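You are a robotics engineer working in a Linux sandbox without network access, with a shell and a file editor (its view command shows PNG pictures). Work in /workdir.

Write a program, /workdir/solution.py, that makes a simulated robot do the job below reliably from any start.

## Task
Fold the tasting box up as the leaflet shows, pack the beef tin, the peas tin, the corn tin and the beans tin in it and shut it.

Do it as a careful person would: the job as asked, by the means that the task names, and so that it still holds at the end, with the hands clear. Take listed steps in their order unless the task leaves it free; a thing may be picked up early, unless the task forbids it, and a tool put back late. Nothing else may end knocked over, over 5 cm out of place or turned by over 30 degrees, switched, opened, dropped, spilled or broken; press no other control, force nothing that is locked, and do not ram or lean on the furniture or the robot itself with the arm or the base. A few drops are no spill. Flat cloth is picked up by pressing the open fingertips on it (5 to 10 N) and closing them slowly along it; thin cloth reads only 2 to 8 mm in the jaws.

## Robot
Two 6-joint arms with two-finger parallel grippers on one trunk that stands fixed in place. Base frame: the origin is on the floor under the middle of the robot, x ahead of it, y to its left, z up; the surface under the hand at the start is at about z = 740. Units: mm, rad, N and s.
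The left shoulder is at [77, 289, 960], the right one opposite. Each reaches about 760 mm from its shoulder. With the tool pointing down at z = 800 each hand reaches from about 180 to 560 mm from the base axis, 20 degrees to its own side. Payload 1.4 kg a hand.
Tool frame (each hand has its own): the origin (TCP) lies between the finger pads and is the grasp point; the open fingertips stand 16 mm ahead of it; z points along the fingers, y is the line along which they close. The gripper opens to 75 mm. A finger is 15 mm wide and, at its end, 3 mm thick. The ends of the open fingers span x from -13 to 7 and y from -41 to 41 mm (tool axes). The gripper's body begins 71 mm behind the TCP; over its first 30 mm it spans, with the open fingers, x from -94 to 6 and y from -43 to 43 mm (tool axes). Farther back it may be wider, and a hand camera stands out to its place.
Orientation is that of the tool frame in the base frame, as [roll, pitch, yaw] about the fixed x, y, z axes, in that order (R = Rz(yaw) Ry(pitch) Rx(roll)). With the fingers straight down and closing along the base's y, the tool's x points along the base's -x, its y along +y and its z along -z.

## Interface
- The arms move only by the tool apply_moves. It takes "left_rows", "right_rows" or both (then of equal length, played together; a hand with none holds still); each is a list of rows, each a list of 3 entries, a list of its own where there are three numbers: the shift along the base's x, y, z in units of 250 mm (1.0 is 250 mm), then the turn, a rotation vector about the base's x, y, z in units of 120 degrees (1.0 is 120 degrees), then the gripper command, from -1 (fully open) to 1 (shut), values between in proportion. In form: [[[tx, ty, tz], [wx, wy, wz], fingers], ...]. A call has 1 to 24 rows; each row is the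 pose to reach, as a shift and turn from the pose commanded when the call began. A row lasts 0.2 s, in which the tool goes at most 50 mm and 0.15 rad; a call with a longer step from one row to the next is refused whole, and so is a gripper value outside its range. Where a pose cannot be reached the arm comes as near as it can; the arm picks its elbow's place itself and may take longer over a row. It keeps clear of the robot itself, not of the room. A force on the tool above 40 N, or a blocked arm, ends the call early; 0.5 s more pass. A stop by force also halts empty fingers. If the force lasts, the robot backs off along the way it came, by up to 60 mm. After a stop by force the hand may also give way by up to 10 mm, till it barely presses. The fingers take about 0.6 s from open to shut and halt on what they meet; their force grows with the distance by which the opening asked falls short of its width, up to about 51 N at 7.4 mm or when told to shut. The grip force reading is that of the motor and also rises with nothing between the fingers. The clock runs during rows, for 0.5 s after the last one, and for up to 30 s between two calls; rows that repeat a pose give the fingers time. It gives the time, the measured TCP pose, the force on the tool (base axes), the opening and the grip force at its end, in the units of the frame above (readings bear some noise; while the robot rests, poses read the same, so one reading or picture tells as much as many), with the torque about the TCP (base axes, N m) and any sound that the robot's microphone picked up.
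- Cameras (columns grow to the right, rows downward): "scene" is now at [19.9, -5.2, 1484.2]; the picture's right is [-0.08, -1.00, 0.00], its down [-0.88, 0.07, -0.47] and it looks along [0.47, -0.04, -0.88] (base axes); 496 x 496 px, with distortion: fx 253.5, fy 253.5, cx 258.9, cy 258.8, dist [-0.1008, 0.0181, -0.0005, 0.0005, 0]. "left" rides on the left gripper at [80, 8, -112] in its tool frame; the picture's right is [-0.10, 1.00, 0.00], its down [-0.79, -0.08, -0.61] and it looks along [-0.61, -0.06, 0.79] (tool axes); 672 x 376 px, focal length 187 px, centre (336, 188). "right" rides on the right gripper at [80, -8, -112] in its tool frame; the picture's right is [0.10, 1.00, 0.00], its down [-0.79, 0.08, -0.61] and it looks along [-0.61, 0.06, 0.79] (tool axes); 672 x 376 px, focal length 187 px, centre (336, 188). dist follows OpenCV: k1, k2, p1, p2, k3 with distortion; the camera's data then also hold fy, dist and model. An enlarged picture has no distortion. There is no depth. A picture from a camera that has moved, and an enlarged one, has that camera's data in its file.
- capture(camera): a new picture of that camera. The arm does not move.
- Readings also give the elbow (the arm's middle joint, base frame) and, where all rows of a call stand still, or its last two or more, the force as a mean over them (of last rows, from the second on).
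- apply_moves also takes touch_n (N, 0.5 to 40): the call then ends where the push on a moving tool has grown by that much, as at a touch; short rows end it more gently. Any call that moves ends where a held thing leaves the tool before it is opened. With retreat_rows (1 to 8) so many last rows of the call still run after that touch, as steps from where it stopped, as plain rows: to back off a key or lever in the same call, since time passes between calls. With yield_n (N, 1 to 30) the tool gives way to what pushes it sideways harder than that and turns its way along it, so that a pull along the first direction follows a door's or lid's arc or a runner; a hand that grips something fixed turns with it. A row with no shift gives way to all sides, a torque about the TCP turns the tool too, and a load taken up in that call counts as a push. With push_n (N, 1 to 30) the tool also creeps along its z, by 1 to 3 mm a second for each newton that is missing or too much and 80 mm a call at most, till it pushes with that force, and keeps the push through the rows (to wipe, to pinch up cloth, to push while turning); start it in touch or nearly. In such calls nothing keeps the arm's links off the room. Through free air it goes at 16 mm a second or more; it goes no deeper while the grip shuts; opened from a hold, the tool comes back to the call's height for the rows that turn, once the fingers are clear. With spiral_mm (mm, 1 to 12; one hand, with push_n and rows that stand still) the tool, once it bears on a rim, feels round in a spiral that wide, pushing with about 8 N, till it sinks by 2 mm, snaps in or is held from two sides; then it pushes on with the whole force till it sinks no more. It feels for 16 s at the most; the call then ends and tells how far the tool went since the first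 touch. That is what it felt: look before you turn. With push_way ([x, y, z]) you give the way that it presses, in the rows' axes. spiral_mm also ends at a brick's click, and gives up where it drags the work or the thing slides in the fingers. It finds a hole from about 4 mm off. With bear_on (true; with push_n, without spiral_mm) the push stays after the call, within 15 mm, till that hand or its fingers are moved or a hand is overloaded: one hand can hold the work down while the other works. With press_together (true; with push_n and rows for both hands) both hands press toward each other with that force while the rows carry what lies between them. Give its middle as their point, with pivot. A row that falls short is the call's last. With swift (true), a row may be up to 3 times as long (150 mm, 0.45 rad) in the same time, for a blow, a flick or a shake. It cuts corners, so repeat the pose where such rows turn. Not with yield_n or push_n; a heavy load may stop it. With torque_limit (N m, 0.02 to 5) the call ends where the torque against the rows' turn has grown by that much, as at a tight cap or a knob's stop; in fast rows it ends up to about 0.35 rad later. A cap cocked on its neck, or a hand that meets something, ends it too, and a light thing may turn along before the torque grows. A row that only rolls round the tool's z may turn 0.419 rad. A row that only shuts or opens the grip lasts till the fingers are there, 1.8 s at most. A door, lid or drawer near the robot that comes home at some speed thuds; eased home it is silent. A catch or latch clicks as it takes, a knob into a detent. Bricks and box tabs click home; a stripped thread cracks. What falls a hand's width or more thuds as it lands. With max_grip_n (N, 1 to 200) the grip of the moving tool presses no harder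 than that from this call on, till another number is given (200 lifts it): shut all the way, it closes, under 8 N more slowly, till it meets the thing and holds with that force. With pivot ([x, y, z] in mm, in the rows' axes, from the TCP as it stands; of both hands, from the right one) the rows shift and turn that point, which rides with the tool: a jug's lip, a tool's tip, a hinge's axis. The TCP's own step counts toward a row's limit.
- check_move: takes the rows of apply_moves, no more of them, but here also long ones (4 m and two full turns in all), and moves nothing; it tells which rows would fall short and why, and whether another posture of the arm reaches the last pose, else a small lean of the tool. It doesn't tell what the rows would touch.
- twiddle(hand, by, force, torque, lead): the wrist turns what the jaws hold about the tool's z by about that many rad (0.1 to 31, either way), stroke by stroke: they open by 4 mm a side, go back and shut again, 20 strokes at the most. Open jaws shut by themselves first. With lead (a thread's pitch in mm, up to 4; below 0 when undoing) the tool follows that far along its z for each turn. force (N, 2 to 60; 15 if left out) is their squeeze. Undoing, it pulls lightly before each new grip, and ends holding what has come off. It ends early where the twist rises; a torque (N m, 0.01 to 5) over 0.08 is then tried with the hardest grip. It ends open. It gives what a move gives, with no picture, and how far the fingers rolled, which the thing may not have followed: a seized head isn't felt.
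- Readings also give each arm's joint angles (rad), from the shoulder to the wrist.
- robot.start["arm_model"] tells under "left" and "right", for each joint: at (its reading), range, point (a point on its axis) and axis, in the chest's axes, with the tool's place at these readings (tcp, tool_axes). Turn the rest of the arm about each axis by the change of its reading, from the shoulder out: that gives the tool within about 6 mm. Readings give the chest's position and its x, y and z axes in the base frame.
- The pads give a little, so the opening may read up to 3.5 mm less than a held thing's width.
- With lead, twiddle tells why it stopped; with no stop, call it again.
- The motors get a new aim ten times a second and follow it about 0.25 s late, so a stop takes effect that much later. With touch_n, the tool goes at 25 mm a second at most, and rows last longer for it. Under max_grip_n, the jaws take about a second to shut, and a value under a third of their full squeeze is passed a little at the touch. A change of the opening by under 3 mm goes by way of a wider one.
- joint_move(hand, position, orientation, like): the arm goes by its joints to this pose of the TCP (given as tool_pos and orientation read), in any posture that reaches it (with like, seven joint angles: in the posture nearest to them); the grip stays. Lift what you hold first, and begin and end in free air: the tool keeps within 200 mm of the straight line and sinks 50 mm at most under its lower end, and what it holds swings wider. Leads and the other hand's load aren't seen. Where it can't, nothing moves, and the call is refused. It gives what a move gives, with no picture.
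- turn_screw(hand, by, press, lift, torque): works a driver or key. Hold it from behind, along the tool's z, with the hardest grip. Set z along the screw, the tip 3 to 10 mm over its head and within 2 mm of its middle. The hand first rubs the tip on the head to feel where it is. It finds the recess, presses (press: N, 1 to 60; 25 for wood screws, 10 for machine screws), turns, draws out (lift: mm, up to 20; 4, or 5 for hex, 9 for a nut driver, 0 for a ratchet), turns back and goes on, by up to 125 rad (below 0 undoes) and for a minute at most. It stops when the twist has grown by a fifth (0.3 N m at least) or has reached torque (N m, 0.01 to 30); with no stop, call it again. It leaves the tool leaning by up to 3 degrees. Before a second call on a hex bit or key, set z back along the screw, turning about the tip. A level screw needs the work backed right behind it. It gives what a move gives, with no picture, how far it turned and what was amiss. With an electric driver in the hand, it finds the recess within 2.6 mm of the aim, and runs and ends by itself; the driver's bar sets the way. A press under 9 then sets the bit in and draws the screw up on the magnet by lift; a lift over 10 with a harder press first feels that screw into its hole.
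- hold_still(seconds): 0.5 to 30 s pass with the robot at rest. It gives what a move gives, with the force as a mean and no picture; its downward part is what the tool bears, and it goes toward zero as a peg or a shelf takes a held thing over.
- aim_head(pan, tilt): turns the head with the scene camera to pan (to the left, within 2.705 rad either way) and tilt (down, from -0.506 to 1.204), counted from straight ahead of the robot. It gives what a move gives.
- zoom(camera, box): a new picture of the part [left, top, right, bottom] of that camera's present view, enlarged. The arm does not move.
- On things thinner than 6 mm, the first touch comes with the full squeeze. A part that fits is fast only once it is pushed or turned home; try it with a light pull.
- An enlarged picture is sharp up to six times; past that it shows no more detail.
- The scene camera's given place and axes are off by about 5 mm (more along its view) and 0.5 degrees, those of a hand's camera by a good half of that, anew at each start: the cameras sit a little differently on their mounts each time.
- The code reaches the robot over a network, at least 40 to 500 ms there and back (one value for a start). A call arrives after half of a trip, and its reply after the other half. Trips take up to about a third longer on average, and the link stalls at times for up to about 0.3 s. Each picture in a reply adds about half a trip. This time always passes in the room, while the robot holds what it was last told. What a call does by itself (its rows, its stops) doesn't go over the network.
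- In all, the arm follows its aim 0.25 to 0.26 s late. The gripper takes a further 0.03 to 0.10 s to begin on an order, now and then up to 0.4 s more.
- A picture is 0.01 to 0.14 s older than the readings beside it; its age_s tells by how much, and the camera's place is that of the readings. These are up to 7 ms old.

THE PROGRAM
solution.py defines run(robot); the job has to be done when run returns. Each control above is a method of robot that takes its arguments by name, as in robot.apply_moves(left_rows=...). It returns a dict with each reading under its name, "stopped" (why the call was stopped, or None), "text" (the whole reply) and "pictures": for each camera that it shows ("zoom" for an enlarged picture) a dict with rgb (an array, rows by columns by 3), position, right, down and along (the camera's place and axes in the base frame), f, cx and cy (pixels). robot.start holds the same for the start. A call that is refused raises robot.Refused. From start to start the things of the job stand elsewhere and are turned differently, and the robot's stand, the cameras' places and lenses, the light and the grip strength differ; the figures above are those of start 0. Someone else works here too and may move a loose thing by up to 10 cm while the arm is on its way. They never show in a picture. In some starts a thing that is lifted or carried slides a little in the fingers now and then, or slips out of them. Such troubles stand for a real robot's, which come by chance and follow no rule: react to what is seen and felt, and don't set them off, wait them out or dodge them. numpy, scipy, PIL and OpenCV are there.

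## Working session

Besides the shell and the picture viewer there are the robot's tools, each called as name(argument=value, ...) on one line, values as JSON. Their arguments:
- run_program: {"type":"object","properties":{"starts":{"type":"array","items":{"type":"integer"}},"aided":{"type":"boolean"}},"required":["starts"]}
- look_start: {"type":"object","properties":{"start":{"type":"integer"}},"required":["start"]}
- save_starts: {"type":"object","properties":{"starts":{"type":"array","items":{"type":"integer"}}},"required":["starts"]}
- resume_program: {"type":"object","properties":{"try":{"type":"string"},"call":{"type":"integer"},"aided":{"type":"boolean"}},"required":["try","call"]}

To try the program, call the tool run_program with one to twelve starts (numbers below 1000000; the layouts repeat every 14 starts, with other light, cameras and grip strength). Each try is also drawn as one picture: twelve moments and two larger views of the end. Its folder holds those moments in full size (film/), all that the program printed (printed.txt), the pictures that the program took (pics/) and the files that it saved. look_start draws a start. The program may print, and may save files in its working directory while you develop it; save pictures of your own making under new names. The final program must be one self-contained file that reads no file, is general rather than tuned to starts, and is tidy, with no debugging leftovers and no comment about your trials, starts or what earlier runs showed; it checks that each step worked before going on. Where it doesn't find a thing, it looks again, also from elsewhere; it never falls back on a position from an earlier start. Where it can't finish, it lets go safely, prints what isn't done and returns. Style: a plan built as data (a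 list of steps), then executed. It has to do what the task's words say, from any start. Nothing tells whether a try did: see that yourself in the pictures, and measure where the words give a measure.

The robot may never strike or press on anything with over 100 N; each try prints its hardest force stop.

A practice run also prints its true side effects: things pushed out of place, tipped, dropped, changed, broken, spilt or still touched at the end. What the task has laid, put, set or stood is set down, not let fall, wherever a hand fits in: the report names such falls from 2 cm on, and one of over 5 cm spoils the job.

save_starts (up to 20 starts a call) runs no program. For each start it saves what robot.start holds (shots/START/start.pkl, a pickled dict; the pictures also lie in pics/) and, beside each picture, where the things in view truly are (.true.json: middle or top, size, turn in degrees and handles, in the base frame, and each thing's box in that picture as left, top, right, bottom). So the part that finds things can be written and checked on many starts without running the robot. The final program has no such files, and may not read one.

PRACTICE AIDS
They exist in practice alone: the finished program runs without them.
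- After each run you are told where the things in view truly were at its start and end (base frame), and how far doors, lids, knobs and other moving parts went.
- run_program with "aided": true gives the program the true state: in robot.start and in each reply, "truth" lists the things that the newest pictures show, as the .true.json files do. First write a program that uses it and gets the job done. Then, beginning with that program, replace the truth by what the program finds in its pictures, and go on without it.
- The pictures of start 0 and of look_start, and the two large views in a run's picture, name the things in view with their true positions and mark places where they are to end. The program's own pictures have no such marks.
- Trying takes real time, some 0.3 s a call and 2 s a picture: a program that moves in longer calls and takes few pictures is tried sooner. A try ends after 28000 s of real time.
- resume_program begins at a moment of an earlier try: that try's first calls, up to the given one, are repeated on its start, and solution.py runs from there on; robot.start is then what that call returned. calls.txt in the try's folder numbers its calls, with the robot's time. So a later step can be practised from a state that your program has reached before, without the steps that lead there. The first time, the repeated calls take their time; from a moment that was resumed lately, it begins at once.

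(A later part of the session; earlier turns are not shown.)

```bash
cd /workdir; cat src/e_skills.py
```

```text
# ---------------------------------------------------------------- getting ready

SHOULDER = {hand: np.array([77.0, -SIGN[hand] * 289]) for hand in HANDS}


def take_bearings(job):
    """Look at the flat blank from many poses of each hand, to learn where the hands truly are."""
    hands, eyes = job.hands, job.eyes
    box, views = job.see_box(), []
    first = misfit(job.box_pictures(box)[0], box)
    stand = Box(400, box.pose[1] / 2, 0)
    for hand in HANDS:
        for index, (point, lean, tilt, side) in enumerate(SURVEY):
            way = stand.way(hand, point, pointing(lean, tilt), compass(side), STROKE)
            hands.go(hand, way if index else [way.raised(50), way], rest=2, slack=50)
            views.append((hand, eyes.capture(hand)))
        hands.park()
    head_view = job.box_pictures(box)[0]
    if misfit(head_view, box) > first + 1:
        raise Hitch("the blank has been moved")
    job.box, used = eyes.calibrate(box, head_view, views)
    for hand in HANDS:
        hands.rebase(hand)
        hands.anchor(hand)
    job.notes["views used"], job.tolerance = used, 2


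def slide(hands, paths, force):
    """Press the fingertips on something and draw it over the table, each hand along its path of Ways."""
    aims = {}
    for hand, path in paths.items():
        sag = hands.settle(hand, path[0].raised(12), step=20)
        hands.go(hand, path[0].moved(sag).raised(1), step=4)
        hands.press(hand, force)
        offset = hands.aim[hand].point - path[0].point
        if offset[2] < -10:
            raise Hitch("the finger has found nothing to press on")
        aims[hand] = [way.moved(offset) for way in path]
    ends = {hand: path[-1].point for hand, path in aims.items()}
    for _ in range(4):
        hands.move(aims, step=12, rest=2, slack=90, push_n=force, push_way=DOWN)
        misses = {hand: (ends[hand] - hands.actual(hand).point) * (1, 1, 0) for hand in paths}
        if max(map(norm, misses.values())) < 5:
            break
        aims = {hand: [path[-1].moved(0.8 * misses[hand])] for hand, path in aims.items()}
    eased = {hand: hands.aim[hand].moved(hands.lag(hand) * (0.8, 0.8, 0)) for hand in paths}
    hands.move({hand: [way, way.raised(60)] for hand, way in eased.items()}, slack=90)


def distance_to_path(points, a, b):
    """How far each of the points lies from each segment from `a` to one of `b`."""
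    run = b - a
    share = np.clip((points - a) @ run.T / ((run ** 2).sum(axis=1) + 1e-6), 0, 1)
    return np.linalg.norm(points[:, None] - a - share[..., None] * run, axis=2)


def outline_points(box):
    corners = np.concatenate([slab[0, :, :2] for slab in box.slabs().values()])
    hull = cv2.convexHull(np.float32(corners))[:, 0]
    return np.concatenate([np.linspace(a, b, 12) for a, b in zip(hull, np.roll(hull, -1, axis=0))])


def side_of(job, name):
    return "left" if job.tins[name].centre[1] > job.box.pose[1] else "right"


def awkwardness(job, name, places):
    """For each place of a tin, how far it is from being out of the way and easy to grasp."""
    hand = side_of(job, name)
    reach = np.linalg.norm(places - SHOULDER[hand], axis=1)
    others = np.array([tin.centre[:2] for other, tin in job.tins.items() if other != name])

    def nearest(points):
        return np.linalg.norm(places[:, None] - points, axis=2).min(axis=1)

    wants = [reach - 235, 440 - reach, -SIGN[hand] * places[:, 1] - 215, 440 - np.abs(places[:, 1]),
             places[:, 0] - job.edge - 30, nearest(others) - 90, nearest(outline_points(job.box)) - 45]
    return -np.min(wants, axis=0)


def tin_errands(job):
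    """For each tin that lies awkwardly: the cost of sliding it, its name and a better place."""
    errands = []
    places = np.mgrid[250:520:10, -420:430:10].reshape(2, -1).T.astype(float)
    for name, tin in job.tins.items():
        start = tin.centre[:2]
        if not in_tray(job, name) and awkwardness(job, name, start[None])[0] > 0:
            others = np.array([other.centre[:2] for other in job.tins.values() if other is not tin])
            cost = np.linalg.norm(places - start, axis=1) + 20 * np.maximum(awkwardness(job, name, places) + 22, 0)
            for points, room in ((others, 80), (outline_points(job.box), 45)):
                room = min(room, np.linalg.norm(points - start, axis=1).min())
                cost += 20 * np.maximum(room - distance_to_path(points, start, places).min(axis=0), 0)
            errands.append((cost.min(), name, places[cost.argmin()]))
    return sorted(errands)


def fingertip_at(hand, point, swing=0):
    """The shut fingertip at a point, slanted as the distance from the shoulder asks."""
    outward = np.r_[point[:2] - SHOULDER[hand], 0]
    slant = np.interp(norm(outward), (130, 240, 400, 600), (-25, 0, 0, 35))
    return Way(point, tool_axes(unit(outward) * sin(slant) - UP * cos(slant), yawed(SIGN[hand] * swing) @ -outward))


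def move_tin_aside(job):
    """Slide the most easily moved of the awkwardly lying tins to a better place."""
    hands = job.hands
    _, name, place = tin_errands(job)[0]
    hand = side_of(job, name)
    for swing in (0, 45, 90, -45):
        start, goal = (fingertip_at(hand, np.r_[at, TABLE + TIN[2]], swing) for at in (job.tins[name].centre[:2], place))
        if hands.in_reach(hand, [start.raised(70), start, goal]):
            break
    hands.approach(hand, start.raised(40), clearance=90)
    seen = job.tin_in(job.eyes.capture(hand), name)
    if seen is not None:
        job.tins[name] = seen
        if norm(seen.centre[:2] - start.point[:2]) > 25:
            raise Hitch(f"the {name} has been moved")
        start = fingertip_at(hand, seen.centre + UP * TIN[2] / 2, swing)
    slide(hands, {hand: [start, goal]}, force=4)
    job.tins[name] = job.tins[name]._replace(centre=np.r_[place, TABLE + TIN[2] / 2])
    hands.park()
    job.see_tins([other for other in job.tins if side_of(job, other) == hand and not in_tray(job, other)])


def slide_box(job, x):
    """Slide the box to lie straight before the robot at x: by both its side flaps while they
    lie flat, and by a pinch on the right side once that stands."""
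    hands, box = job.hands, job.box
    change = (x, 0, 0) - box.pose
    change[2] = np.clip(change[2], -45, 45)
    shares = np.linspace(0, 1, 2 + int((norm(change[:2]) + 2 * abs(change[2])) / 10))
    stages = [Box(*(box.pose + share * change), box.angles) for share in shares]
    if box["right side"] < 60:
        paths = {hand: [fingertip_at(hand, stage.origin + stage.vector(hand, (105, 0, CARD))) for stage in stages]
                 for hand in HANDS}
        for hand, path in paths.items():
            hands.approach(hand, path[0].raised(50), clearance=110)
        slide(hands, paths, force=6)
    else:
        point = 86.5 + 32 * cos(box["right side"]), 0, 32
        path = [stage.way("right", point, pointing(), NEAR) for stage in stages]
        hands.approach("right", path[0].opened(36).raised(45))
        sag = hands.settle("right", path[0].opened(36), step=15)
        hands.grip("right", 0)
        hands.go("right", [way.moved(sag).raised(3) for way in path] + [path[-1].moved(sag)], step=12, rest=1)
        hands.grip("right", 36)
    job.box = stages[-1]
    hands.park()
    job.see_box({"right side": job.box["right side"]})


# ---------------------------------------------------------------- folding

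# A flap beside the floor or the lid: u of its crease, its length, the v and the tilt at which the hands work
# on it, how far it is bent to loosen it, how far it is pressed over and where it should then come to rest.
Flap = namedtuple("Flap", "name hinge length v tilt swing overfold rest")
SIDE, WING = Flap("side", 86.5, 47, -2, 0, 45, 152, 85), Flap("wing", 82, 38, 192, 12, 51, 173, 94)
LIGHTLY = {"slack": 90, "push_n": 4, "push_way": DOWN}


def hold_down(job, hand, point, along=pointing(22), spine=NEAR, force=20):
    """Pin the box to the table with shut fingertips, and see where it lies now."""
    before = job.box
    way = before.way(hand, (*point, CARD + 12), along, spine)
    job.hands.approach(hand, way.raised(45))
    job.hands.go(hand, way, step=15, rest=1)
    job.hands.press(hand, force, bear_on=True)
    if norm(job.see_box().pose - before.pose) > 12:
        raise Hitch("the box has been moved")
    return job.box


def touch_down(hands, hand, way):
    """Set the working fingertip lightly on the table."""
    hands.go(hand, way.raised(8), step=15, rest=1)
    hands.go(hand, way, step=4)
    hands.go(hand, way, rest=8, **LIGHTLY)


def loosen(job, hand, flap):
    """Pin a flat flap to the table and swing the rest of the card up by its far edge, where the
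    friction of a pad is enough. The flap keeps some of the bend, so a finger can get under it.
    Tells whether the card stayed on the pad."""
    hands, helper = job.hands, OTHER[hand]
    box = hold_down(job, hand, (flap.hinge + 13, flap.v), pointing(22, flap.tilt))
    far = box[f"{helper} {flap.name}"]
    overhang = flap.length * cos(min(far, 90))
    radius = 2 * flap.hinge + (overhang if far < 45 else 2)

    def pad(turn, depth):
        point = radius * cos(turn) - flap.hinge - depth, flap.v, radius * sin(turn)
        return box.way(helper, point, pointing(15, flap.tilt), NEAR, 50, finger=(1, 0, 0))

    outside = pad(0, radius - 2 * flap.hinge - overhang - 14)
    hands.approach(helper, outside.raised(60), clearance=110)
    touch_down(hands, helper, outside)
    hands.go(helper, pad(0, 28), step=6, **LIGHTLY)
    hands.go(helper, pad(8, 28), step=5, slack=90)
    hands.go(helper, [pad(turn, 28) for turn in (16, 24, 32, 42)], step=12, slack=90)
    held = box.vector(helper, (1, 0, 0)) @ hands.lag(helper) > 5
    hands.go(helper, [pad(flap.swing, 28), pad(42, 28)], step=12, slack=90)
    hands.go(helper, [pad(32, 28), pad(24, 22), pad(16, 12), outside.raised(50)], step=20, slack=90)
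    hands.go(hand, hands.aim[hand].raised(24), step=4, slack=90)
    hands.park()
    job.see_box()
    return held


def fold_flap(job, hand, flap):
    """Work a pad under the edge of a flap, raise the flap and press it so far over that it
    springs back to upright: after a try that left it short of that, so much the farther."""
    hands, crease, hinge, radius = job.hands, f"{hand} {flap.name}", flap.hinge, 0.72 * flap.length
    overfold = flap.overfold
    if crease in job.notes and job.box[crease] > 60:
        overfold = job.notes[crease] + min(8, flap.rest - job.box[crease])
    if job.box[crease] < 25 and not any(loosen(job, hand, flap) for _ in range(3)):
        print(f"the card keeps slipping off the finger as the {crease} is loosened")
    box = hold_down(job, OTHER[hand], (42, flap.v - 10), pointing(22, flap.tilt))

    def pad(u, w, gap=38):
        return box.way(hand, (u, flap.v, w), pointing(21, flap.tilt), NEAR, gap, finger=(1, 0, 0))

    edge = hinge + flap.length
    hands.approach(hand, pad(edge + 12, 60), clearance=110)
    touch_down(hands, hand, pad(edge + 10, 0))
    hands.go(hand, pad(edge - 24, 0), step=5, **LIGHTLY)
    hands.go(hand, [pad(edge - inset, share * flap.length) for inset, share in ((32, 0.3), (42, 0.55), (54, 0.72))],
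             step=5, slack=90)
    for angle, gap in ((90, 38), (120, 28), (138, 20)):
        u, w = hinge + radius * cos(angle) - 20 * sin(angle), CARD / 2 + radius * sin(angle) + 4 * cos(angle)
        hands.go(hand, pad(u, w, gap), step=8, slack=90)
    for _ in range(20):
        u_now, _, w_now = box.local(hand, hands.fingertip(hand, pad(0, 0)))
        angle = np.degrees(np.arctan2(w_now - CARD / 2, u_now - hinge)) % 360
        if angle > overfold - 0.7:
            break
        u += np.clip(0.5 * (hinge + radius * cos(angle + 5) - u_now), -3, 3)
        w -= min(2.5, 0.5 + 1.2 * radius * np.radians(overfold - angle))
        hands.go(hand, pad(u, w, 20), step=4, slack=90)
    job.notes[crease] = angle
    hands.go(hand, [pad(hinge + (radius + 3) * cos(a), (radius + 3) * sin(a), 20) for a in (140, 115, 90, 70)]
             + [pad(hinge + 25, 80, 20)])


def round_corner(end, angle, radius=42):
    """A point on an ear that is folded in by `angle`, at the front (end -1) or back (1) corner."""
    return 87 - radius * sin(angle), end * (70.7 + radius * cos(angle)), 22


def fold_front_ear(job, hand):
    hands, box = job.hands, hold_down(job, OTHER[hand], (25, -15))

    def tip(angle, lean, radius=42):
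        along = pointing(lean, np.interp(angle, (10, 70), (0, 22)))
        return box.way(hand, round_corner(-1, angle, radius), along, compass(305))

    hands.approach(hand, tip(-50, 30, 46).backed(80))
    hands.go(hand, tip(-50, 30, 46), step=25)
    hands.go(hand, [tip(*stage) for stage in ((-20, 30), (10, 30), (40, 26), (65, 22), (90, 18), (115, 12), (132, 8))],
             step=15, rest=1)
    hands.go(hand, [tip(angle, 15) for angle in (105, 75, 45)] + [tip(45, 15).moved(box.vector(hand, (35, 0, 80)))])


def fold_back_ear(job, hand):
    """Sweep the ear in with the inner finger, then squeeze it against the side between the jaws."""
    hands, box = job.hands, hold_down(job, OTHER[hand], (25, -15))

    def inner(angle, lean, gap, radius=42):
        return box.way(hand, round_corner(1, angle, radius), pointing(lean), compass(175), gap, finger=(-1, 0, 0))

    def astride(v, gap):
        return box.way(hand, (88.5, v, 20), pointing(), NEAR, gap, finger=(1, 0, 0))

    hands.approach(hand, inner(-55, 28, 20, 44).backed(80))
    hands.go(hand, inner(-55, 28, 20, 44), step=25)
    hands.go(hand, [inner(*stage) for stage in ((-20, 28, 20), (10, 26, 30), (40, 18, 50), (65, 8, 65),
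                                                (90, 0, 60), (115, 0, 50))] + [astride(42, 30)], step=15)
    hands.go(hand, [astride(38, 18), astride(36, 7)], step=15, rest=3)
    hands.grip(hand, 50)
    hands.go(hand, hands.aim[hand].raised(70))


def loosen_front(job):
    """Pin the front wall to the table and tip the tray up by its right side, so that the wall keeps a bend."""
    hands, hand, helper = job.hands, "right", "left"
    box = hold_down(job, helper, (3, -83), pointing(12, 20))

    def pinch(turn, gap=0):
        point = 88, -74 + 102 * cos(turn) - 28 * sin(turn), CARD / 2 + 102 * sin(turn) + 28 * cos(turn)
        return box.way(hand, point, pointing(6, 0.7 * turn), NEAR, gap)

    start = pinch(0, 44).moved(box.vector(hand, (4, 0, 0)))
    hands.approach(hand, start.raised(45))
    sag = hands.settle(hand, start, step=15)
    hands.go(hand, pinch(0, 16).moved(sag), rest=1)
    hands.grip(hand, 0, force=28)
    hands.go(hand, [pinch(turn).moved(sag).raised(turn / 6) for turn in (10, 20, 30, 40, 48)],
             step=10, rest=1, carrying=True)
    hands.go(hand, [pinch(turn).moved(sag) for turn in (40, 30, 18)], step=15)
    hands.go(helper, hands.aim[helper].backed(80), step=15, slack=90)
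    hands.go(hand, [pinch(turn).moved(sag) for turn in (9, 0)], step=10)
    hands.grip(hand, 44)
    hands.park()


def raise_front(job):
    """Work a pad under the long front flap and swing it up against the ears."""
    hands, hand = job.hands, "right"
    loosen_front(job)
    job.see_box({"front wall": 18, "right side": 80})
    box = hold_down(job, "left", (35, -5))

    def swung(angle, radius, lean, tilt, gap):
        point = 20, -74 - radius * cos(angle), CARD / 2 + radius * sin(angle)
        return box.way(hand, point, pointing(lean, tilt), OUTWARD, gap, finger=(0, -1, 0))

    hands.approach(hand, swung(25, 116, 18, 4, STROKE), clearance=90)
    hands.go(hand, swung(6, 106, 18, 4, STROKE), step=15, rest=1)
    for stage in ((9, 85, 18, 8, 75), (18, 77, 18, 14, 75), (28, 77, 18, 17, 75), (40, 77, 18, 17, 65), (55, 77, 18, 17, 55),
                  (70, 77, 18, 17, 45), (85, 76, 20, 17, 35), (98, 74, 25, 17, 30)):
        hands.go(hand, swung(*stage), step=10, slack=60)
    hands.go(hand, [swung(angle, radius, 25, 17, gap) for angle, radius, gap in (
        (80, 76, 30), (65, 76, 40), (45, 80, 50), (40, 115, 60), (55, 150, 60))])


def hold_side(job):
    """Pinch the left side as it leans, and pin the box by it."""
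    hands, hand, box = job.hands, "left", job.box
    astride = box.way(hand, (93, -5, 22), pointing(18), NEAR, 44)
    hands.approach(hand, astride.backed(55))
    if norm(job.see_box().pose - box.pose) > 8:
        raise Hitch("the box has been moved")
    sag = hands.settle(hand, astride, step=15)
    hands.go(hand, astride.opened(14).moved(sag), rest=1)
    hands.grip(hand, 0)
    hands.press(hand, 20, bear_on=True)
    job.see_box({"front wall": box["front wall"]})


def straighten_side(job):
    """Turn the pinched side upright, where its end stops the front wall."""
    hands, hand = job.hands, "left"
    upright = job.box.way(hand, (0, 0, 0), pointing(-2), NEAR).axes
    hands.go(hand, Way(hands.aim[hand].point + job.box.vector(hand, (-8, 0, 0)), upright),
             step=1.5, rest=1, slack=90, push_n=12, push_way=DOWN)
    hands.press(hand, 20, bear_on=True)


def roll_front(job):
    """Roll the front flap over the ears, with the outer finger backing the wall. Then squeeze the
    two walls together while the other hand bears on their top, so that the tabs drop into the slots."""
    hands, hand, helper = job.hands, "right", "left"
    hold_side(job)

    def inner(v, w, tilt=15, gap=0):
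        return job.box.way(hand, (30, v, w), pointing(27, tilt), OUTWARD, gap, finger=(0, 1, 0))

    def swung(angle, radius=83):
        return inner(-74 - radius * cos(angle), CARD / 2 + radius * sin(angle))

    def on_top(w):
        return job.box.way(helper, (63, -68, w), pointing(22), NEAR)

    hands.approach(hand, inner(-165, 120), clearance=120)
    if job.notes.get("rolled"):
        straighten_side(job)
        hands.go(hand, [inner(v + 57, w + 40, 35, 70) for v, w in ((-130, 50), (-118, 26), (-95, 32), (-80, 34))], step=10)
    else:
        hands.go(hand, [swung(17, 108), swung(21, 88), swung(30), swung(40)], step=20)
        hands.go(hand, [swung(50), swung(60), swung(70)], step=10)
        straighten_side(job)
        for angle in (85, 100):
            hands.go(hand, [swung(angle - 8), swung(angle)], step=10)
        hands.go(hand, inner(-47, 79), step=8, rest=1)
        if job.box.axes[:, 1] @ hands.lag(hand) > -3:
            raise Hitch("the finger has missed the front flap")
    for angle, radius, tilt, outside in ((60, 38, 15, 80), (80, 38, 15, 80), (100, 36, 15, 80),
                                         (115, 34, 8, 76), (130, 34, 8, 76), (145, 34, 8, 76)):
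        v = -69 + radius * sin(angle)
        hands.go(hand, inner(v, 48 + radius * cos(angle), tilt, v + outside), step=8, rest=1)
    job.notes["rolled"] = True

    hands.go(helper, hands.aim[helper].raised(3), step=4, slack=90)
    hands.grip(helper, 30)
    hands.lift(helper, 65)
    job.box.angles.update(TRAY)
    job.see_box()
    hands.go(helper, on_top(80))
    hands.settle(helper, on_top(60), step=10)
    hands.heard.clear()
    for force, w in ((12, 4), (18, 2), (22, 6), (22, 0)):
        hands.press(helper, force, bear_on=True)
        hands.go(hand, inner(-49, w, -2, 30), step=4, rest=1)
        for gap in (18, 12, 8, 4, 0):
            hands.go(hand, inner(-70 + gap / 2, w, -2, gap), rest=1)
        hands.grip(hand, 30)
        if "click" in " ".join(hands.heard):
            break
    hands.go(hand, hands.aim[hand].moved(job.box.vector(hand, (25, 0, 60))))
    hands.press(helper, 20)
    if "click" in " ".join(hands.heard):
        job.locked = TRAY


def hold_tray(job):
    return hold_down(job, "left", (38, -22), pointing(25, 9), OUTWARD, 16)


def raise_back(job):
    """Take the lid lightly by a wing and swing it up against the back ears."""
    hands, hand = job.hands, "right"
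    box = hold_tray(job)

    def on_wing(wall, tilt, gap=0, along=92):
        return box.way(hand, (81, *on_lid(wall, 0, along, 17)), pointing(0, tilt), NEAR, gap)

    wall = box["back wall"]
    start = on_wing(wall, 20 + wall / 2, 30, 94)
    hands.approach(hand, start.backed(70))
    sag = hands.settle(hand, start, step=20)
    hands.grip(hand, 0, force=12)
    for angle, tilt in ((25, 35), (50, 48), (70, 56), (82, 60), (92, 62)):
        if angle > wall + 10:
            hands.go(hand, [on_wing(angle - 10, tilt - 3).moved(sag), on_wing(angle, tilt).moved(sag)], step=15, rest=1)
    hands.go(hand, [on_wing(75, 55).moved(sag), on_wing(55, 45).moved(sag)], step=15)
    hands.grip(hand, 30)
    hands.go(hand, hands.aim[hand].backed(70))


def fold_tuck(job):
    """Draw the lid up by a finger behind its end, pinch the tuck flap and twist it over."""
    hands, hand = job.hands, "right"
    box = hold_tray(job)
    slope = box["back wall"] + 0.75 * box["lid"]

    def hook(wall, push, lean, tilt, gap):
        v, w = on_lid(wall, 0, 175)
        point = 30, v + 26 * sin(tilt) - push, w - 26
        return box.way(hand, point, pointing(lean, tilt), OUTWARD, gap, finger=(0, 1, 0))

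    def pinch(wall, tilt, gap=0):
        v, w = on_lid(wall, 0, 134)
        return box.way(hand, (30, v - 12 * sin(tilt), w + 12 * cos(tilt)), pointing(20, tilt), OUTWARD, gap)

    start = hook(slope, -16, 32, 16, STROKE)
    hands.approach(hand, start.backed(70), clearance=190)
    hands.settle(hand, start)
    hands.go(hand, [hook(*stage) for stage in ((slope, 10, 32, 16, STROKE), (max(42, slope), 14, 28, 18, STROKE),
                                               (55, 9, 22, 18, 70), (70, 5, 20, 14, 55), (84, 2, 20, 6, 36))],
             step=15, rest=1)
    sag = hands.settle(hand, pinch(84, 2, 24))
    hands.go(hand, pinch(84, 2).moved(sag), rest=4)
    if hands.reading(hand).gap < 1:
        raise Hitch("the finger has missed the lid's end")
    for wall, tilt in ((75, 20), (62, 38), (50, 50), (42, 57), (38, 66), (34, 73)):
        hands.go(hand, pinch(wall, tilt).moved(sag), step=12, rest=1)
    hands.grip(hand, 70)
    clear = hands.aim[hand].backed(40)
    hands.go(hand, [clear, clear.moved(box.vector(hand, (0, 20, 50)))])
```

```bash
cd /workdir; cat src/f_pack.py src/g_plan.py
```

```text
# ---------------------------------------------------------------- packing

SLOT_U, BACK_ROW, FRONT_ROW = 37.5, 37.0, -23.0
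GRIP_DEPTH = 11.0


def in_tray(job, name):
    u, v, _ = job.box.local("right", job.tins[name].centre)
    return abs(u) < 85 and abs(v) < 72


def extent(job, name, hand="right"):
    """Least and greatest (u, v) of a tin."""
    tin = job.tins[name]
    corners = np.array([job.box.local(hand, corner) for corner in tin.centre + (TIN_CORNERS * TIN) @ tin.axes.T])
    return corners.min(axis=0)[:2], corners.max(axis=0)[:2]


def packed(job, name):
    """Whether the tin lies in a quarter of the tray, clear of where the wings and the tuck flap go."""
    low, high = extent(job, name)
    return (in_tray(job, name) and low[0] > -76 and high[0] < 76 and low[1] > -57 and np.all(high - low < (73, 61))
            and (low[0] > -2 or high[0] < 2) and (low[1] > 2 or high[1] < 10))


def free_slot(job, hand, name):
    """(u, v) for the next tin on that hand's side, keeping clear of those already in."""
    others = [extent(job, other, hand) for other in job.tins if other != name and in_tray(job, other)]
    behind = [low[1] for low, high in others if low[0] + high[0] > 0 and low[1] + high[1] > 10]
    v = np.clip(min(behind) - 34, FRONT_ROW - 6, FRONT_ROW + 1) if behind else BACK_ROW
    beside = [high[0] for low, high in others if low[0] + high[0] < 0 and abs(low[1] + high[1] - 2 * v) < 90]
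    return np.clip(max(beside, default=-10) + 40, SLOT_U, SLOT_U + 3), v


def grasp_of(job, hand, tin, gap):
    """Fingers down on either side of the tin, in the easier of the two ways round."""
    arm = job.hands.arms[hand]
    ways = [Way(tin.centre + UP * (TIN[2] / 2 - GRIP_DEPTH), tool_axes(DOWN, sign * tin.axes[:, 0]), gap)
            for sign in (1, -1)]
    return min(ways, key=lambda way: 10 * arm.posture(way)[1] + abs(arm.posture(way)[0][5]))


def tin_in_hand(job, hand, name):
    """How the tin sits between the fingers: its middle and its axes in the tool frame."""
    picture, tool = job.eyes.capture(hand), job.hands.actual(hand)

    def seat(values):
        return Tin(np.array([values[0], 0, values[1] + TIN[2] / 2 - GRIP_DEPTH]),
                   spin((0, 1, 0), np.radians(values[2])) @ np.diag([1, -1, -1]))

    def in_room(values):
        return Tin(tool.point + tool.axes @ seat(values).centre, tool.axes @ seat(values).axes)

    tin, quality = fit_tin(picture, name, in_room, np.zeros(3), np.diag([1, 0.7, 1.5]))
    if quality < 0.4 or not 45 < tool.gap < 58:
        raise Hitch(f"the {name} is not seen between the fingers")
    return Tin(tool.axes.T @ (tin.centre - tool.point), tool.axes.T @ tin.axes)


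def put_down(hands, hand, way, gap):
    """Lower what the hand holds till it bears, and let go unless it bears well above `way`."""
    hands.go(hand, way.raised(9), step=10, rest=1, carrying=True)
    hands.press(hand, 4, carrying=True)
    if hands.actual(hand).point[2] > way.point[2] + 7:
        raise Hitch("the tin has come down on something")
    hands.grip(hand, gap)
    hands.go(hand, hands.aim[hand].raised(70), step=20)


def pack_tin(job, name):
    hands, box = job.hands, job.box
    hand = "left" if box.local("right", job.tins[name].centre)[0] < 0 else "right"
    gap = 62 if in_tray(job, name) else STROKE
    grasp = grasp_of(job, hand, job.tins[name], gap)
    hands.approach(hand, grasp.raised(55), clearance=110)
    seen = job.tin_in(job.eyes.capture(hand), name)
    if seen is None or norm(seen.centre - job.tins[name].centre) > 25:
        raise Hitch(f"the {name} is not where it was")
    grasp = grasp_of(job, hand, seen, gap)
    sag = hands.settle(hand, grasp.raised(22), step=15)
    hands.go(hand, grasp.moved(sag), step=8, rest=1)
    hands.grip(hand, 0)
    u, v = free_slot(job, hand, name)
    try:
        carried = grasp.opened(0)
        over = box.way(hand, (u, min(v, 28), 72), pointing(), OUTWARD)
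        hands.go(hand, [carried.raised(25), carried.raised(63), over], step=25, rest=1, carrying=True)
        seat = tin_in_hand(job, hand, name)

        def holding(v, w):
            level = box.way(hand, (u, v, w + TIN[2] / 2), pointing(), OUTWARD)
            axes = level.axes @ np.diag([1, -1, -1]) @ seat.axes.T
            return Way(level.point - axes @ seat.centre, axes)

        placing = hands.settle(hand, holding(min(v, 28), 56), step=10, carrying=True)
        hands.go(hand, holding(min(v, 28), 30).moved(placing), step=10, carrying=True)
        placing = hands.settle(hand, holding(v, 28), sag=placing, step=10, carrying=True)
        put_down(hands, hand, holding(v, CARD).moved(placing * (1, 1, 0)), 57)
        job.tins[name] = Tin(box.origin + box.vector(hand, (u, v, CARD + TIN[2] / 2)), box.axes)
    except Hitch:
        if hands.aim[hand].gap == 0 and hands.reading(hand).gap > 40:
            here = hands.aim[hand]
            hands.go(hand, [here.raised(max(0, TABLE + 80 - here.point[2])), carried.raised(70), carried.raised(25)])
            put_down(hands, hand, carried.raised(15), gap)
        raise


# ---------------------------------------------------------------- shutting

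def shut_lid(job):
    """Draw the lid over by a fingertip on the tuck flap, push the flap in behind the front wall
    while the other hand keeps the box from sliding, and press the lid home."""
    hands, hand, helper = job.hands, "right", "left"
    wall, lid, tuck = job.box["back wall"], job.box["lid"], job.box["tuck"]

    def on_tuck(slope, fold, finger=-1, gap=40, radius=20, off=3, u=10, lean=22, tilt=20):
        upright = min(90, max(wall, slope - lid))
        v, w = on_lid(upright, slope - upright, 136)
        way = slope + fold
        point = u, v + radius * cos(way) + off * sin(way), w + radius * sin(way) - off * cos(way)
        return job.box.way(hand, point, pointing(lean, tilt), OUTWARD, gap, finger=(0, finger, 0))

    def backstop(u, v, w):
        return job.box.way(helper, (u, v, w), pointing(20, 5), OUTWARD)

    def on_top(tilt, v, w):
        return job.box.way(hand, (10, v, w), pointing(22, tilt), OUTWARD, 40, finger=(0, 1, 0))

    start = wall + lid
    behind = on_tuck(start, tuck, 1, STROKE, 12, 34, lean=30, tilt=12)
    hands.approach(hand, behind.backed(70), clearance=230)
    sag = hands.settle(hand, behind) * (0, 0, 1)
    hands.go(hand, on_tuck(start + 4, tuck, 1, STROKE, 14, 6, lean=30, tilt=12).moved(sag), step=10, rest=1)
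    for slope, finger, gap, tilt in ((50, 1, STROKE, 12), (65, 1, STROKE, 14), (80, 1, STROKE, 17), (95, 1, 70, 20),
                                     (110, 1, 60, 20), (125, 1, 40, 20), (140, 1, 0, 20), (152, -1, 40, 20)):
        if slope > start + 8:
            hands.go(hand, on_tuck(slope, tuck + 10, finger, gap, tilt=tilt).moved(sag), step=10, rest=1)
        if slope > start + 8 and slope in (80, 110, 152):
            seen = job.see_box({"back wall": min(90, slope - 10), "lid": max(10, slope - 90)})
            if seen["back wall"] + seen["lid"] < slope - 22:
                raise Hitch("the lid has slipped off the finger")

    hands.go(helper, [backstop(150, 92, 110).opened(0), backstop(40, 92, 40), backstop(0, 92, 14)], rest=1)
    hands.settle(helper, backstop(0, 86, 10), step=5)
    hands.press(helper, 15, bear_on=True)
    job.see_box()

    extra = np.zeros(3)
    for slope, fold, tries in ((156, 72, 1), (157, 88, 2), (158, 107, 4), (164, 107, 3), (168, 101, 2)):
        way = on_tuck(slope, fold, radius=24, u=6)
        for _ in range(tries):
            hands.go(hand, way.moved(extra), step=5, rest=1, slack=60)
            _, v, w = job.box.axes.T @ (way.point - hands.fingertip(hand, way))
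            if max(abs(v), abs(w)) < 1.5:
                break
            push = np.clip(1.6 * v, -8, 8)
            extra = extra + job.box.axes @ (0, push, np.clip(0.8 * w, -8, 8) + 0.35 * push)
    hands.go(hand, hands.aim[hand].moved(0.7 * hands.lag(hand)), step=5, rest=1)

    here = hands.aim[helper]
    hands.go(helper, [here.moved(job.box.vector(helper, step)) for step in ((0, 12, 20), (60, 25, 90))])
    hands.park([helper])
    job.see_box({"lid": 82})
    for stage in ((10, -28, 63), (0, -28, 63), (-10, -27, 62), (-20, -24, 60), (-22, -22, 54)):
        hands.go(hand, on_top(*stage), step=4, rest=1)
    for w in (50, 47, 44, 41, 38):
        hands.go(hand, on_top(-22, -22, w), step=4, rest=1)
        if hands.fingertip(hand, on_top(-22, -22, w))[2] < TABLE + 49:
            break
    hands.go(hand, hands.aim[hand].raised(25), step=4)


# ---------------------------------------------------------------- the plan

# act(job, *arguments) does the step and done(job) tells whether it holds. `shape` names the
# creases that it moves, with the angles at which they should come to rest; `place` gives
# the x at which the box has to lie for it; `tins` are the tins to look at afterwards, and
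# `aside` asks for a look from the side as well. The steps in `needs` have to hold at each try.
Step = namedtuple("Step", "name act arguments done shape place tins tries aside needs",
                  defaults=({}, None, (), 4, False, ()))


def blank_place(job):
    """The whole blank on the table, and its front within easy reach."""
    return max(398, job.edge + 203)


def tray_place(job):
    """Near enough to reach behind the lid."""
    return max(335, job.edge + 60)


def within(**limits):
    return lambda job: all(low <= job.box[name.replace("_", " ")] <= high for name, (low, high) in limits.items())


def fold_step(name, act, hand, crease, rest, low, high, place, also=(), flap=None):
    crease = f"{hand} {crease}"
    return Step(name.format(hand), act, (hand, flap) if flap else (hand,), within(**{crease: (low, high)}),
                {crease: rest, **{f"{hand} {other}": angle for other, angle in also}}, place)


PLAN = [
    Step("take the bearings of the hands", take_bearings, (), lambda job: job.notes.get("views used", 0) >= 8),
    *[fold_step("fold up the {} side", fold_flap, hand, "side", 85, 77, 115, blank_place,
                (("front ear", -15), ("back ear", -15)), SIDE) for hand in HANDS[::-1]],
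    *[step for hand in HANDS[::-1] for step in (
        fold_step("fold in the {} front ear", fold_front_ear, hand, "front ear", 67, 55, 130, blank_place,
                  (("side", 80),)),
        fold_step("fold in the {} back ear", fold_back_ear, hand, "back ear", 92, 84, 130, blank_place,
                  (("side", 78),)))],
    Step("raise the front wall", raise_front, (), within(front_wall=(32, 100)), {"front wall": 43}, blank_place),
    Step("roll the inner wall down into its slots", roll_front, (), lambda job: bool(job.locked),
         {"front wall": 58, "wall top": 40, "inner wall": 30}, blank_place, aside=True,
         needs=("raise the front wall",)),
    *[fold_step("fold the lid's {} wing", fold_flap, hand, "wing", 94, 87, 120, tray_place, (), WING) for hand in HANDS[::-1]],
    Step("raise the back wall", raise_back, (), within(back_wall=(22, 100)), {"back wall": 31}, tray_place),
    Step("fold the tuck flap", fold_tuck, (), within(tuck=(54, 110)), {"back wall": 28, "tuck": 65}, tray_place,
         needs=("raise the back wall",)),
    *[Step("pack the " + name, pack_tin, (name,), lambda job, name=name: packed(job, name), {}, tray_place, (name,), 6)
      for name in TIN_COLOURS],
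    Step("shut the lid", shut_lid, (), lambda job: job.box["back wall"] + job.box["lid"] > 175, SHUT, tray_place,
         aside=True, needs=("fold the tuck flap",)),
]


def withdraw(job):
    """Ease off whatever the fingers touch or pinch, and park both hands."""
    hands = job.hands
    for groups in ([HANDS], [["right"], ["left"]], [["left"], ["right"]]):
        try:
            for hand in HANDS[::-1]:
                if hands.aim[hand].gap < 1 < hands.reading(hand).gap:
                    hands.grip(hand, 30)
                here = hands.aim[hand]
                if here.point[2] < TABLE + 100:
                    hands.go(hand, here.backed(25).raised(TABLE + 80 - here.point[2]), slack=90)
            for group in groups:
                hands.park(group)
            return
        except Hitch as hitch:
            print("while withdrawing:", hitch)


def make_ready(job, step):
    """See that the tins are out of the way and in reach, and that the box lies where the step needs it."""
    def astray():
        return np.any(np.abs(job.box.pose - (step.place(job) + 6, 0, 0)) > (18, 32, 8))

    if astray() or step.tins or not job.tins:
        job.see_tins([name for name in TIN_COLOURS if name not in job.tins or not in_tray(job, name)])
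    for _ in range(10):
        if tin_errands(job):
            move_tin_aside(job)
        elif astray():
            slide_box(job, step.place(job))
        else:
            return
    raise Hitch("the box and the tins will not stay where they are slid")


def perform(job, step):
    for _ in range(step.tries):
        if job.tins and step.done(job):
            return True
        if not all(perform(job, earlier) for earlier in PLAN if earlier.name in step.needs):
            return False
        try:
            if step.place:
                make_ready(job, step)
            step.act(job, *step.arguments)
        except Hitch as hitch:
            print(f"{step.name}: {hitch}")
        withdraw(job)
        try:
            job.see_box(step.shape, [job.side_view()] if step.aside else [])
            job.see_tins(step.tins)
        except Hitch as hitch:
            print(f"{step.name}: {hitch}")
        if step.done(job):
            return True
    return False


def run(robot):
    job = Job(robot)
    for index, step in enumerate(PLAN):
        if not perform(job, step):
            print("Not done:", "; ".join(later.name for later in PLAN[index:]))
            return
    print("The box is folded, packed and shut.")
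```

```bash
cd /workdir; cat src/d_job.py; cat lg.sh; ls runs | tail -20; ls runs/071_start1 runs/071_start1/film; mkdir -p data/r071; for s in 0 1 2 3 4 6 7 8 9 11 12 13; do for f in rec.pkl log.txt; do p=$(find runs/071_start$s -name $f | head -1); cp $p data/r071/${s}_$f; done; done; du -sh data; df -h . | tail -1
```

```text
# ---------------------------------------------------------------- what the robot knows

# Balls that cover the hand and wrist: middle in the tool frame, counted from the tip, and radius.
HAND_BALLS = [((-10, 25, -20), 30), ((-10, -25, -20), 30), ((-35, 0, -65), 65), ((-45, 0, -110), 75),
              ((85, 0, -140), 40), ((30, 0, -160), 35), ((-44, 0, -180), 55), ((-44, 0, -250), 85)]
# Poses from which a hand's camera sees the blank: tip, lean, tilt and the camera's side.
SURVEY = [((120, 0, 100), 20, 0, 180), ((50, -10, 60), 22, 0, 180), ((0, -70, 80), 0, 0, 130),
          ((90, 45, 60), 0, 0, 180), ((110, 120, 60), 21, 12, 180), ((30, 120, 130), 20, 20, 270),
          ((30, 50, 120), 20, 45, 270), ((40, 0, 60), 0, 0, 270), ((10, -90, 80), 22, -15, 270),
          ((20, -60, 70), 25, 15, 270), ((20, -130, 60), 0, 18, 260), ((90, -100, 60), 25, 15, 300),
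          ((30, -20, 70), 25, 5, 215), ((230, -60, 70), 0, 0, 230), ((250, 20, 80), 0, 0, 275)]


class Eyes:
    """Takes pictures and puts them where the cameras truly are."""

    def __init__(self, hands):
        self.hands, self.whites = hands, {}
        self.head_turn, self.head_shift = np.eye(3), np.zeros(3)
        hands.call("aim_head", pan=0.0, tilt=1.1)
        self.overview = self.capture("scene")

    def capture(self, camera):
        return self.placed(camera, self.hands.call("capture", camera=camera)["pictures"][camera])

    def zoom(self, points, margin):
        """The head's enlarged picture of the part of the table round these points."""
        pixels = self.overview.project(points.reshape(-1, 3))
        low, high = pixels.min(axis=0), pixels.max(axis=0)
        half = (high - low).max() / 2 + margin * self.overview.scale(points.reshape(-1, 3).mean(axis=0))
        size = self.overview.brightness.shape[0]
        half = int(np.clip(half, size / 12, size / 2))
        left, top = np.clip((low + high) / 2 - half, 0, size - 2 * half).astype(int).tolist()
        reply = self.hands.call("zoom", camera="scene", box=[left, top, left + 2 * half, top + 2 * half])
        return self.placed("scene", reply["pictures"]["zoom"])

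    def placed(self, camera, shot):
        picture = Picture(shot)
        picture.colours -= self.whites.setdefault(camera, picture.white())
        if camera == "scene":
            picture.position = self.head_turn @ picture.position + self.head_shift
            picture.axes = self.head_turn @ picture.axes
            self.hide_arms(picture)
        else:
            read = self.hands.reading(camera)
            picture.fixing = read.axes.T @ (picture.position - read.point), read.axes.T @ picture.axes
            picture.joints, picture.read = self.hands.joints(camera), read
            picture.position, picture.axes = self.hand_camera(camera, picture)
        return picture

    def hand_camera(self, hand, picture):
        arm = self.hands.arms[hand]
        tool, turn = arm.corrected(picture.read, picture.joints, 1), matrix_of(arm.mount[3:])
        return (tool.point + tool.axes @ (turn @ picture.fixing[0] + arm.mount[:3]),
                tool.axes @ turn @ picture.fixing[1])

    def hide_arms(self, picture):
        for hand in HANDS:
            tool = self.hands.actual(hand)
            balls = [(tool.point + tool.axes @ middle, radius) for middle, radius in HAND_BALLS]
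            balls += [(middle, 65) for middle in np.linspace(balls[-1][0], self.hands.reply[hand + "_elbow"], 7)]
            for middle, radius in balls:
                cv2.circle(picture.clear, picture.project(middle).astype(int).tolist(),
                           int(radius * picture.scale(middle)), 0, -1)

    def calibrate(self, box, head_view, views):
        """Find the arms' offsets, the camera mounts and head's place that make all views of the
        flat blank agree. Gives the blank's pose and how many views of each hand were used."""
        arms = self.hands.arms
        priors = np.tile(np.r_[0.012, 0.012, 0.012, 0.05, 0.03, 0.02, [12] * 3, 0.012, [2.5] * 3, [0.005] * 3], 2)

        def adopt(values):
            for hand, part in zip(HANDS, np.split(values[3:] * priors, 2)):
                arms[hand].adopt(part)
            return Box(*(box.pose + values[:3]))

        def gap(blank, seen, position, axes, lever):
            turn = blank.axes @ seen[1] @ axes.T
            return np.r_[blank.origin + blank.axes @ seen[0] + turn @ lever - position - lever, 150 * rotvec(turn)]

        def residuals(values):
            blank = adopt(values)
            gaps = [gap(blank, head_seen, head_view.position, head_view.axes, np.zeros(3)) / [6, 6, 8, 1.3, 1.3, 1.3]]
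            for hand, picture, seen in sights:
                position, axes = self.hand_camera(hand, picture)
                gaps.append(gap(blank, seen, position, axes, picture.read.point - position) / 1.1)
            return np.concatenate(gaps + [values[3:]])

        head_seen = camera_over_blank(head_view, box, (16, 8, 4, 3))
        if head_seen is None:
            raise Hitch("the blank's outline is not clear from the head")
        values, blank = np.zeros(3 + len(priors)), box
        for reaches in ((28, 16, 8, 4, 3), (8, 4, 3)):
            sights = []
            for hand, picture in views:
                picture.position, picture.axes = self.hand_camera(hand, picture)
                if (seen := camera_over_blank(picture, blank, reaches)) is not None:
                    sights.append((hand, picture, seen))
            values = least_squares(residuals, values, loss="soft_l1", f_scale=2, max_nfev=15).x
            blank = adopt(values)
        turn = blank.axes @ head_seen[1] @ head_view.axes.T
        shift = blank.origin + blank.axes @ head_seen[0] - turn @ head_view.position
        self.head_turn, self.head_shift = turn @ self.head_turn, turn @ self.head_shift + shift
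        self.overview = self.capture("scene")
        return blank, min(sum(sight[0] == hand for sight in sights) for hand in HANDS)


class Job:
    """The hands, the eyes and what was last seen."""

    def __init__(self, robot):
        self.hands = Hands(robot)
        self.hands.park()
        self.eyes = Eyes(self.hands)
        self.edge = front_edge(self.eyes.overview)
        self.box = search_box(self.eyes.overview, Box(400, 0, 0), 180)
        self.tins, self.notes, self.locked = {}, {}, {}
        self.tolerance = 6

    def box_pictures(self, *boxes):
        corners = np.concatenate([slab.reshape(-1, 3) for box in boxes for slab in box.slabs().values()])
        pictures = [self.eyes.zoom(corners, 35)]
        for picture in pictures:
            front = picture.project(np.array([(x, y, TABLE) for x in (60, self.edge + 5) for y in (-400, 400)]))
            cv2.fillConvexPoly(picture.clear, cv2.convexHull(front.astype(np.int32)), 0)
        return pictures

    def side_view(self):
        """The box from low on its right, where a lid that stands ajar shows against the table."""
        self.hands.approach("right", self.box.way("right", (180, -20, 70), pointing(15), OUTWARD))
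        picture = self.eyes.capture("right")
        self.hands.park()
        return picture

    def see_box(self, shape=None, views=()):
        """Measure the box's pose and the creases in `shape`, which may have come to the angles
        given there. Search for the box if it is not where it was."""
        shape = {crease: angle for crease, angle in (shape or {}).items() if crease not in self.locked}
        shapes = [self.box.angles] + [{**self.box.angles, **shape}] * bool(shape)
        moved = dict.fromkeys(shape, 0.5)
        bent = {crease: 5 for crease, angle in self.box.angles.items() if angle and crease not in self.locked}
        for prices in (moved, {**bent, **moved}):
            for search in (False, True):
                guesses = [Box(*self.box.pose, angles) for angles in shapes]
                if search:
                    overview = self.eyes.capture("scene")
                    guesses = [search_box(overview, guess, 60) for guess in guesses]
                pictures = self.box_pictures(*guesses) + list(views)
                box, _ = max((fit_box(pictures, guess, prices) for guess in guesses), key=lambda found: found[1])
                if misfit(pictures[0], box) < self.tolerance:
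                    self.box = box
                    return box
        raise Hitch("the box is not seen in the shape it should have")

    def tin_pictures(self, missing):
        """Pictures in which to look for the tins that are still missing, the likeliest first."""
        for sign in (1, -1):
            places = [self.tins[name].centre for name in missing if name in self.tins]
            if places := [place for place in places if sign * place[1] > 0]:
                yield self.eyes.zoom(np.array(places), 110)
        for y in (250, -200):
            yield self.eyes.zoom(np.array([450.0, y, TABLE]), 300)
        for hand in HANDS:
            self.hands.approach(hand, Box(330, 0, 0).way(hand, (260, 0, 150), pointing(), NEAR))
            picture = self.eyes.capture(hand)
            self.hands.park()
            yield picture

    def tin_in(self, picture, name):
        """The tin as the picture shows it, on the table or on the box's floor, or None."""
        tin = lying_tin(picture, name, TABLE)
        if tin is not None and np.all(np.abs(self.box.local("right", tin.centre)[:2]) < (85, 72)):
            return lying_tin(picture, name, TABLE + CARD)
        return tin

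    def see_tins(self, names):
        missing = list(names)
        pictures = self.tin_pictures(missing)
        while missing:
            if (picture := next(pictures, None)) is None:
                raise Hitch(f"the {missing[0]} is not to be seen")
            for name in list(missing):
                if (tin := self.tin_in(picture, name)) is not None:
                    self.tins[name] = tin
                    missing.remove(name)

#!/bin/bash
# lg.sh run_start from-pattern [lines]  : compact log view
grep -v "take_beari\|park:\|withdraw" /workdir/runs/$1/log.txt | grep -A${3:-40} -m1 -- "$2" | sed 's/ |$//' | cut -c1-${4:-150}
069_start3
069_start4
069_start5
069_start8
069_start9
070_start0
070_start10
070_start2
071_start0
071_start1
071_start11
071_start12
071_start13
071_start2
071_start3
071_start4
071_start6
071_start7
071_start8
071_start9
runs/071_start1:
calls.txt
film
film.png
log.txt
pics
printed.txt
rec.pkl
solution.py
state.pkl

runs/071_start1/film:
00_0s.png
01_41s.png
02_80s.png
03_142s.png
04_231s.png
05_355s.png
06_495s.png
07_685s.png
08_850s.png
09_1049s.png
10_1181s.png
11_1400s.png
915M	data
/dev/vda        252G  5.0G   77G   7% /
```

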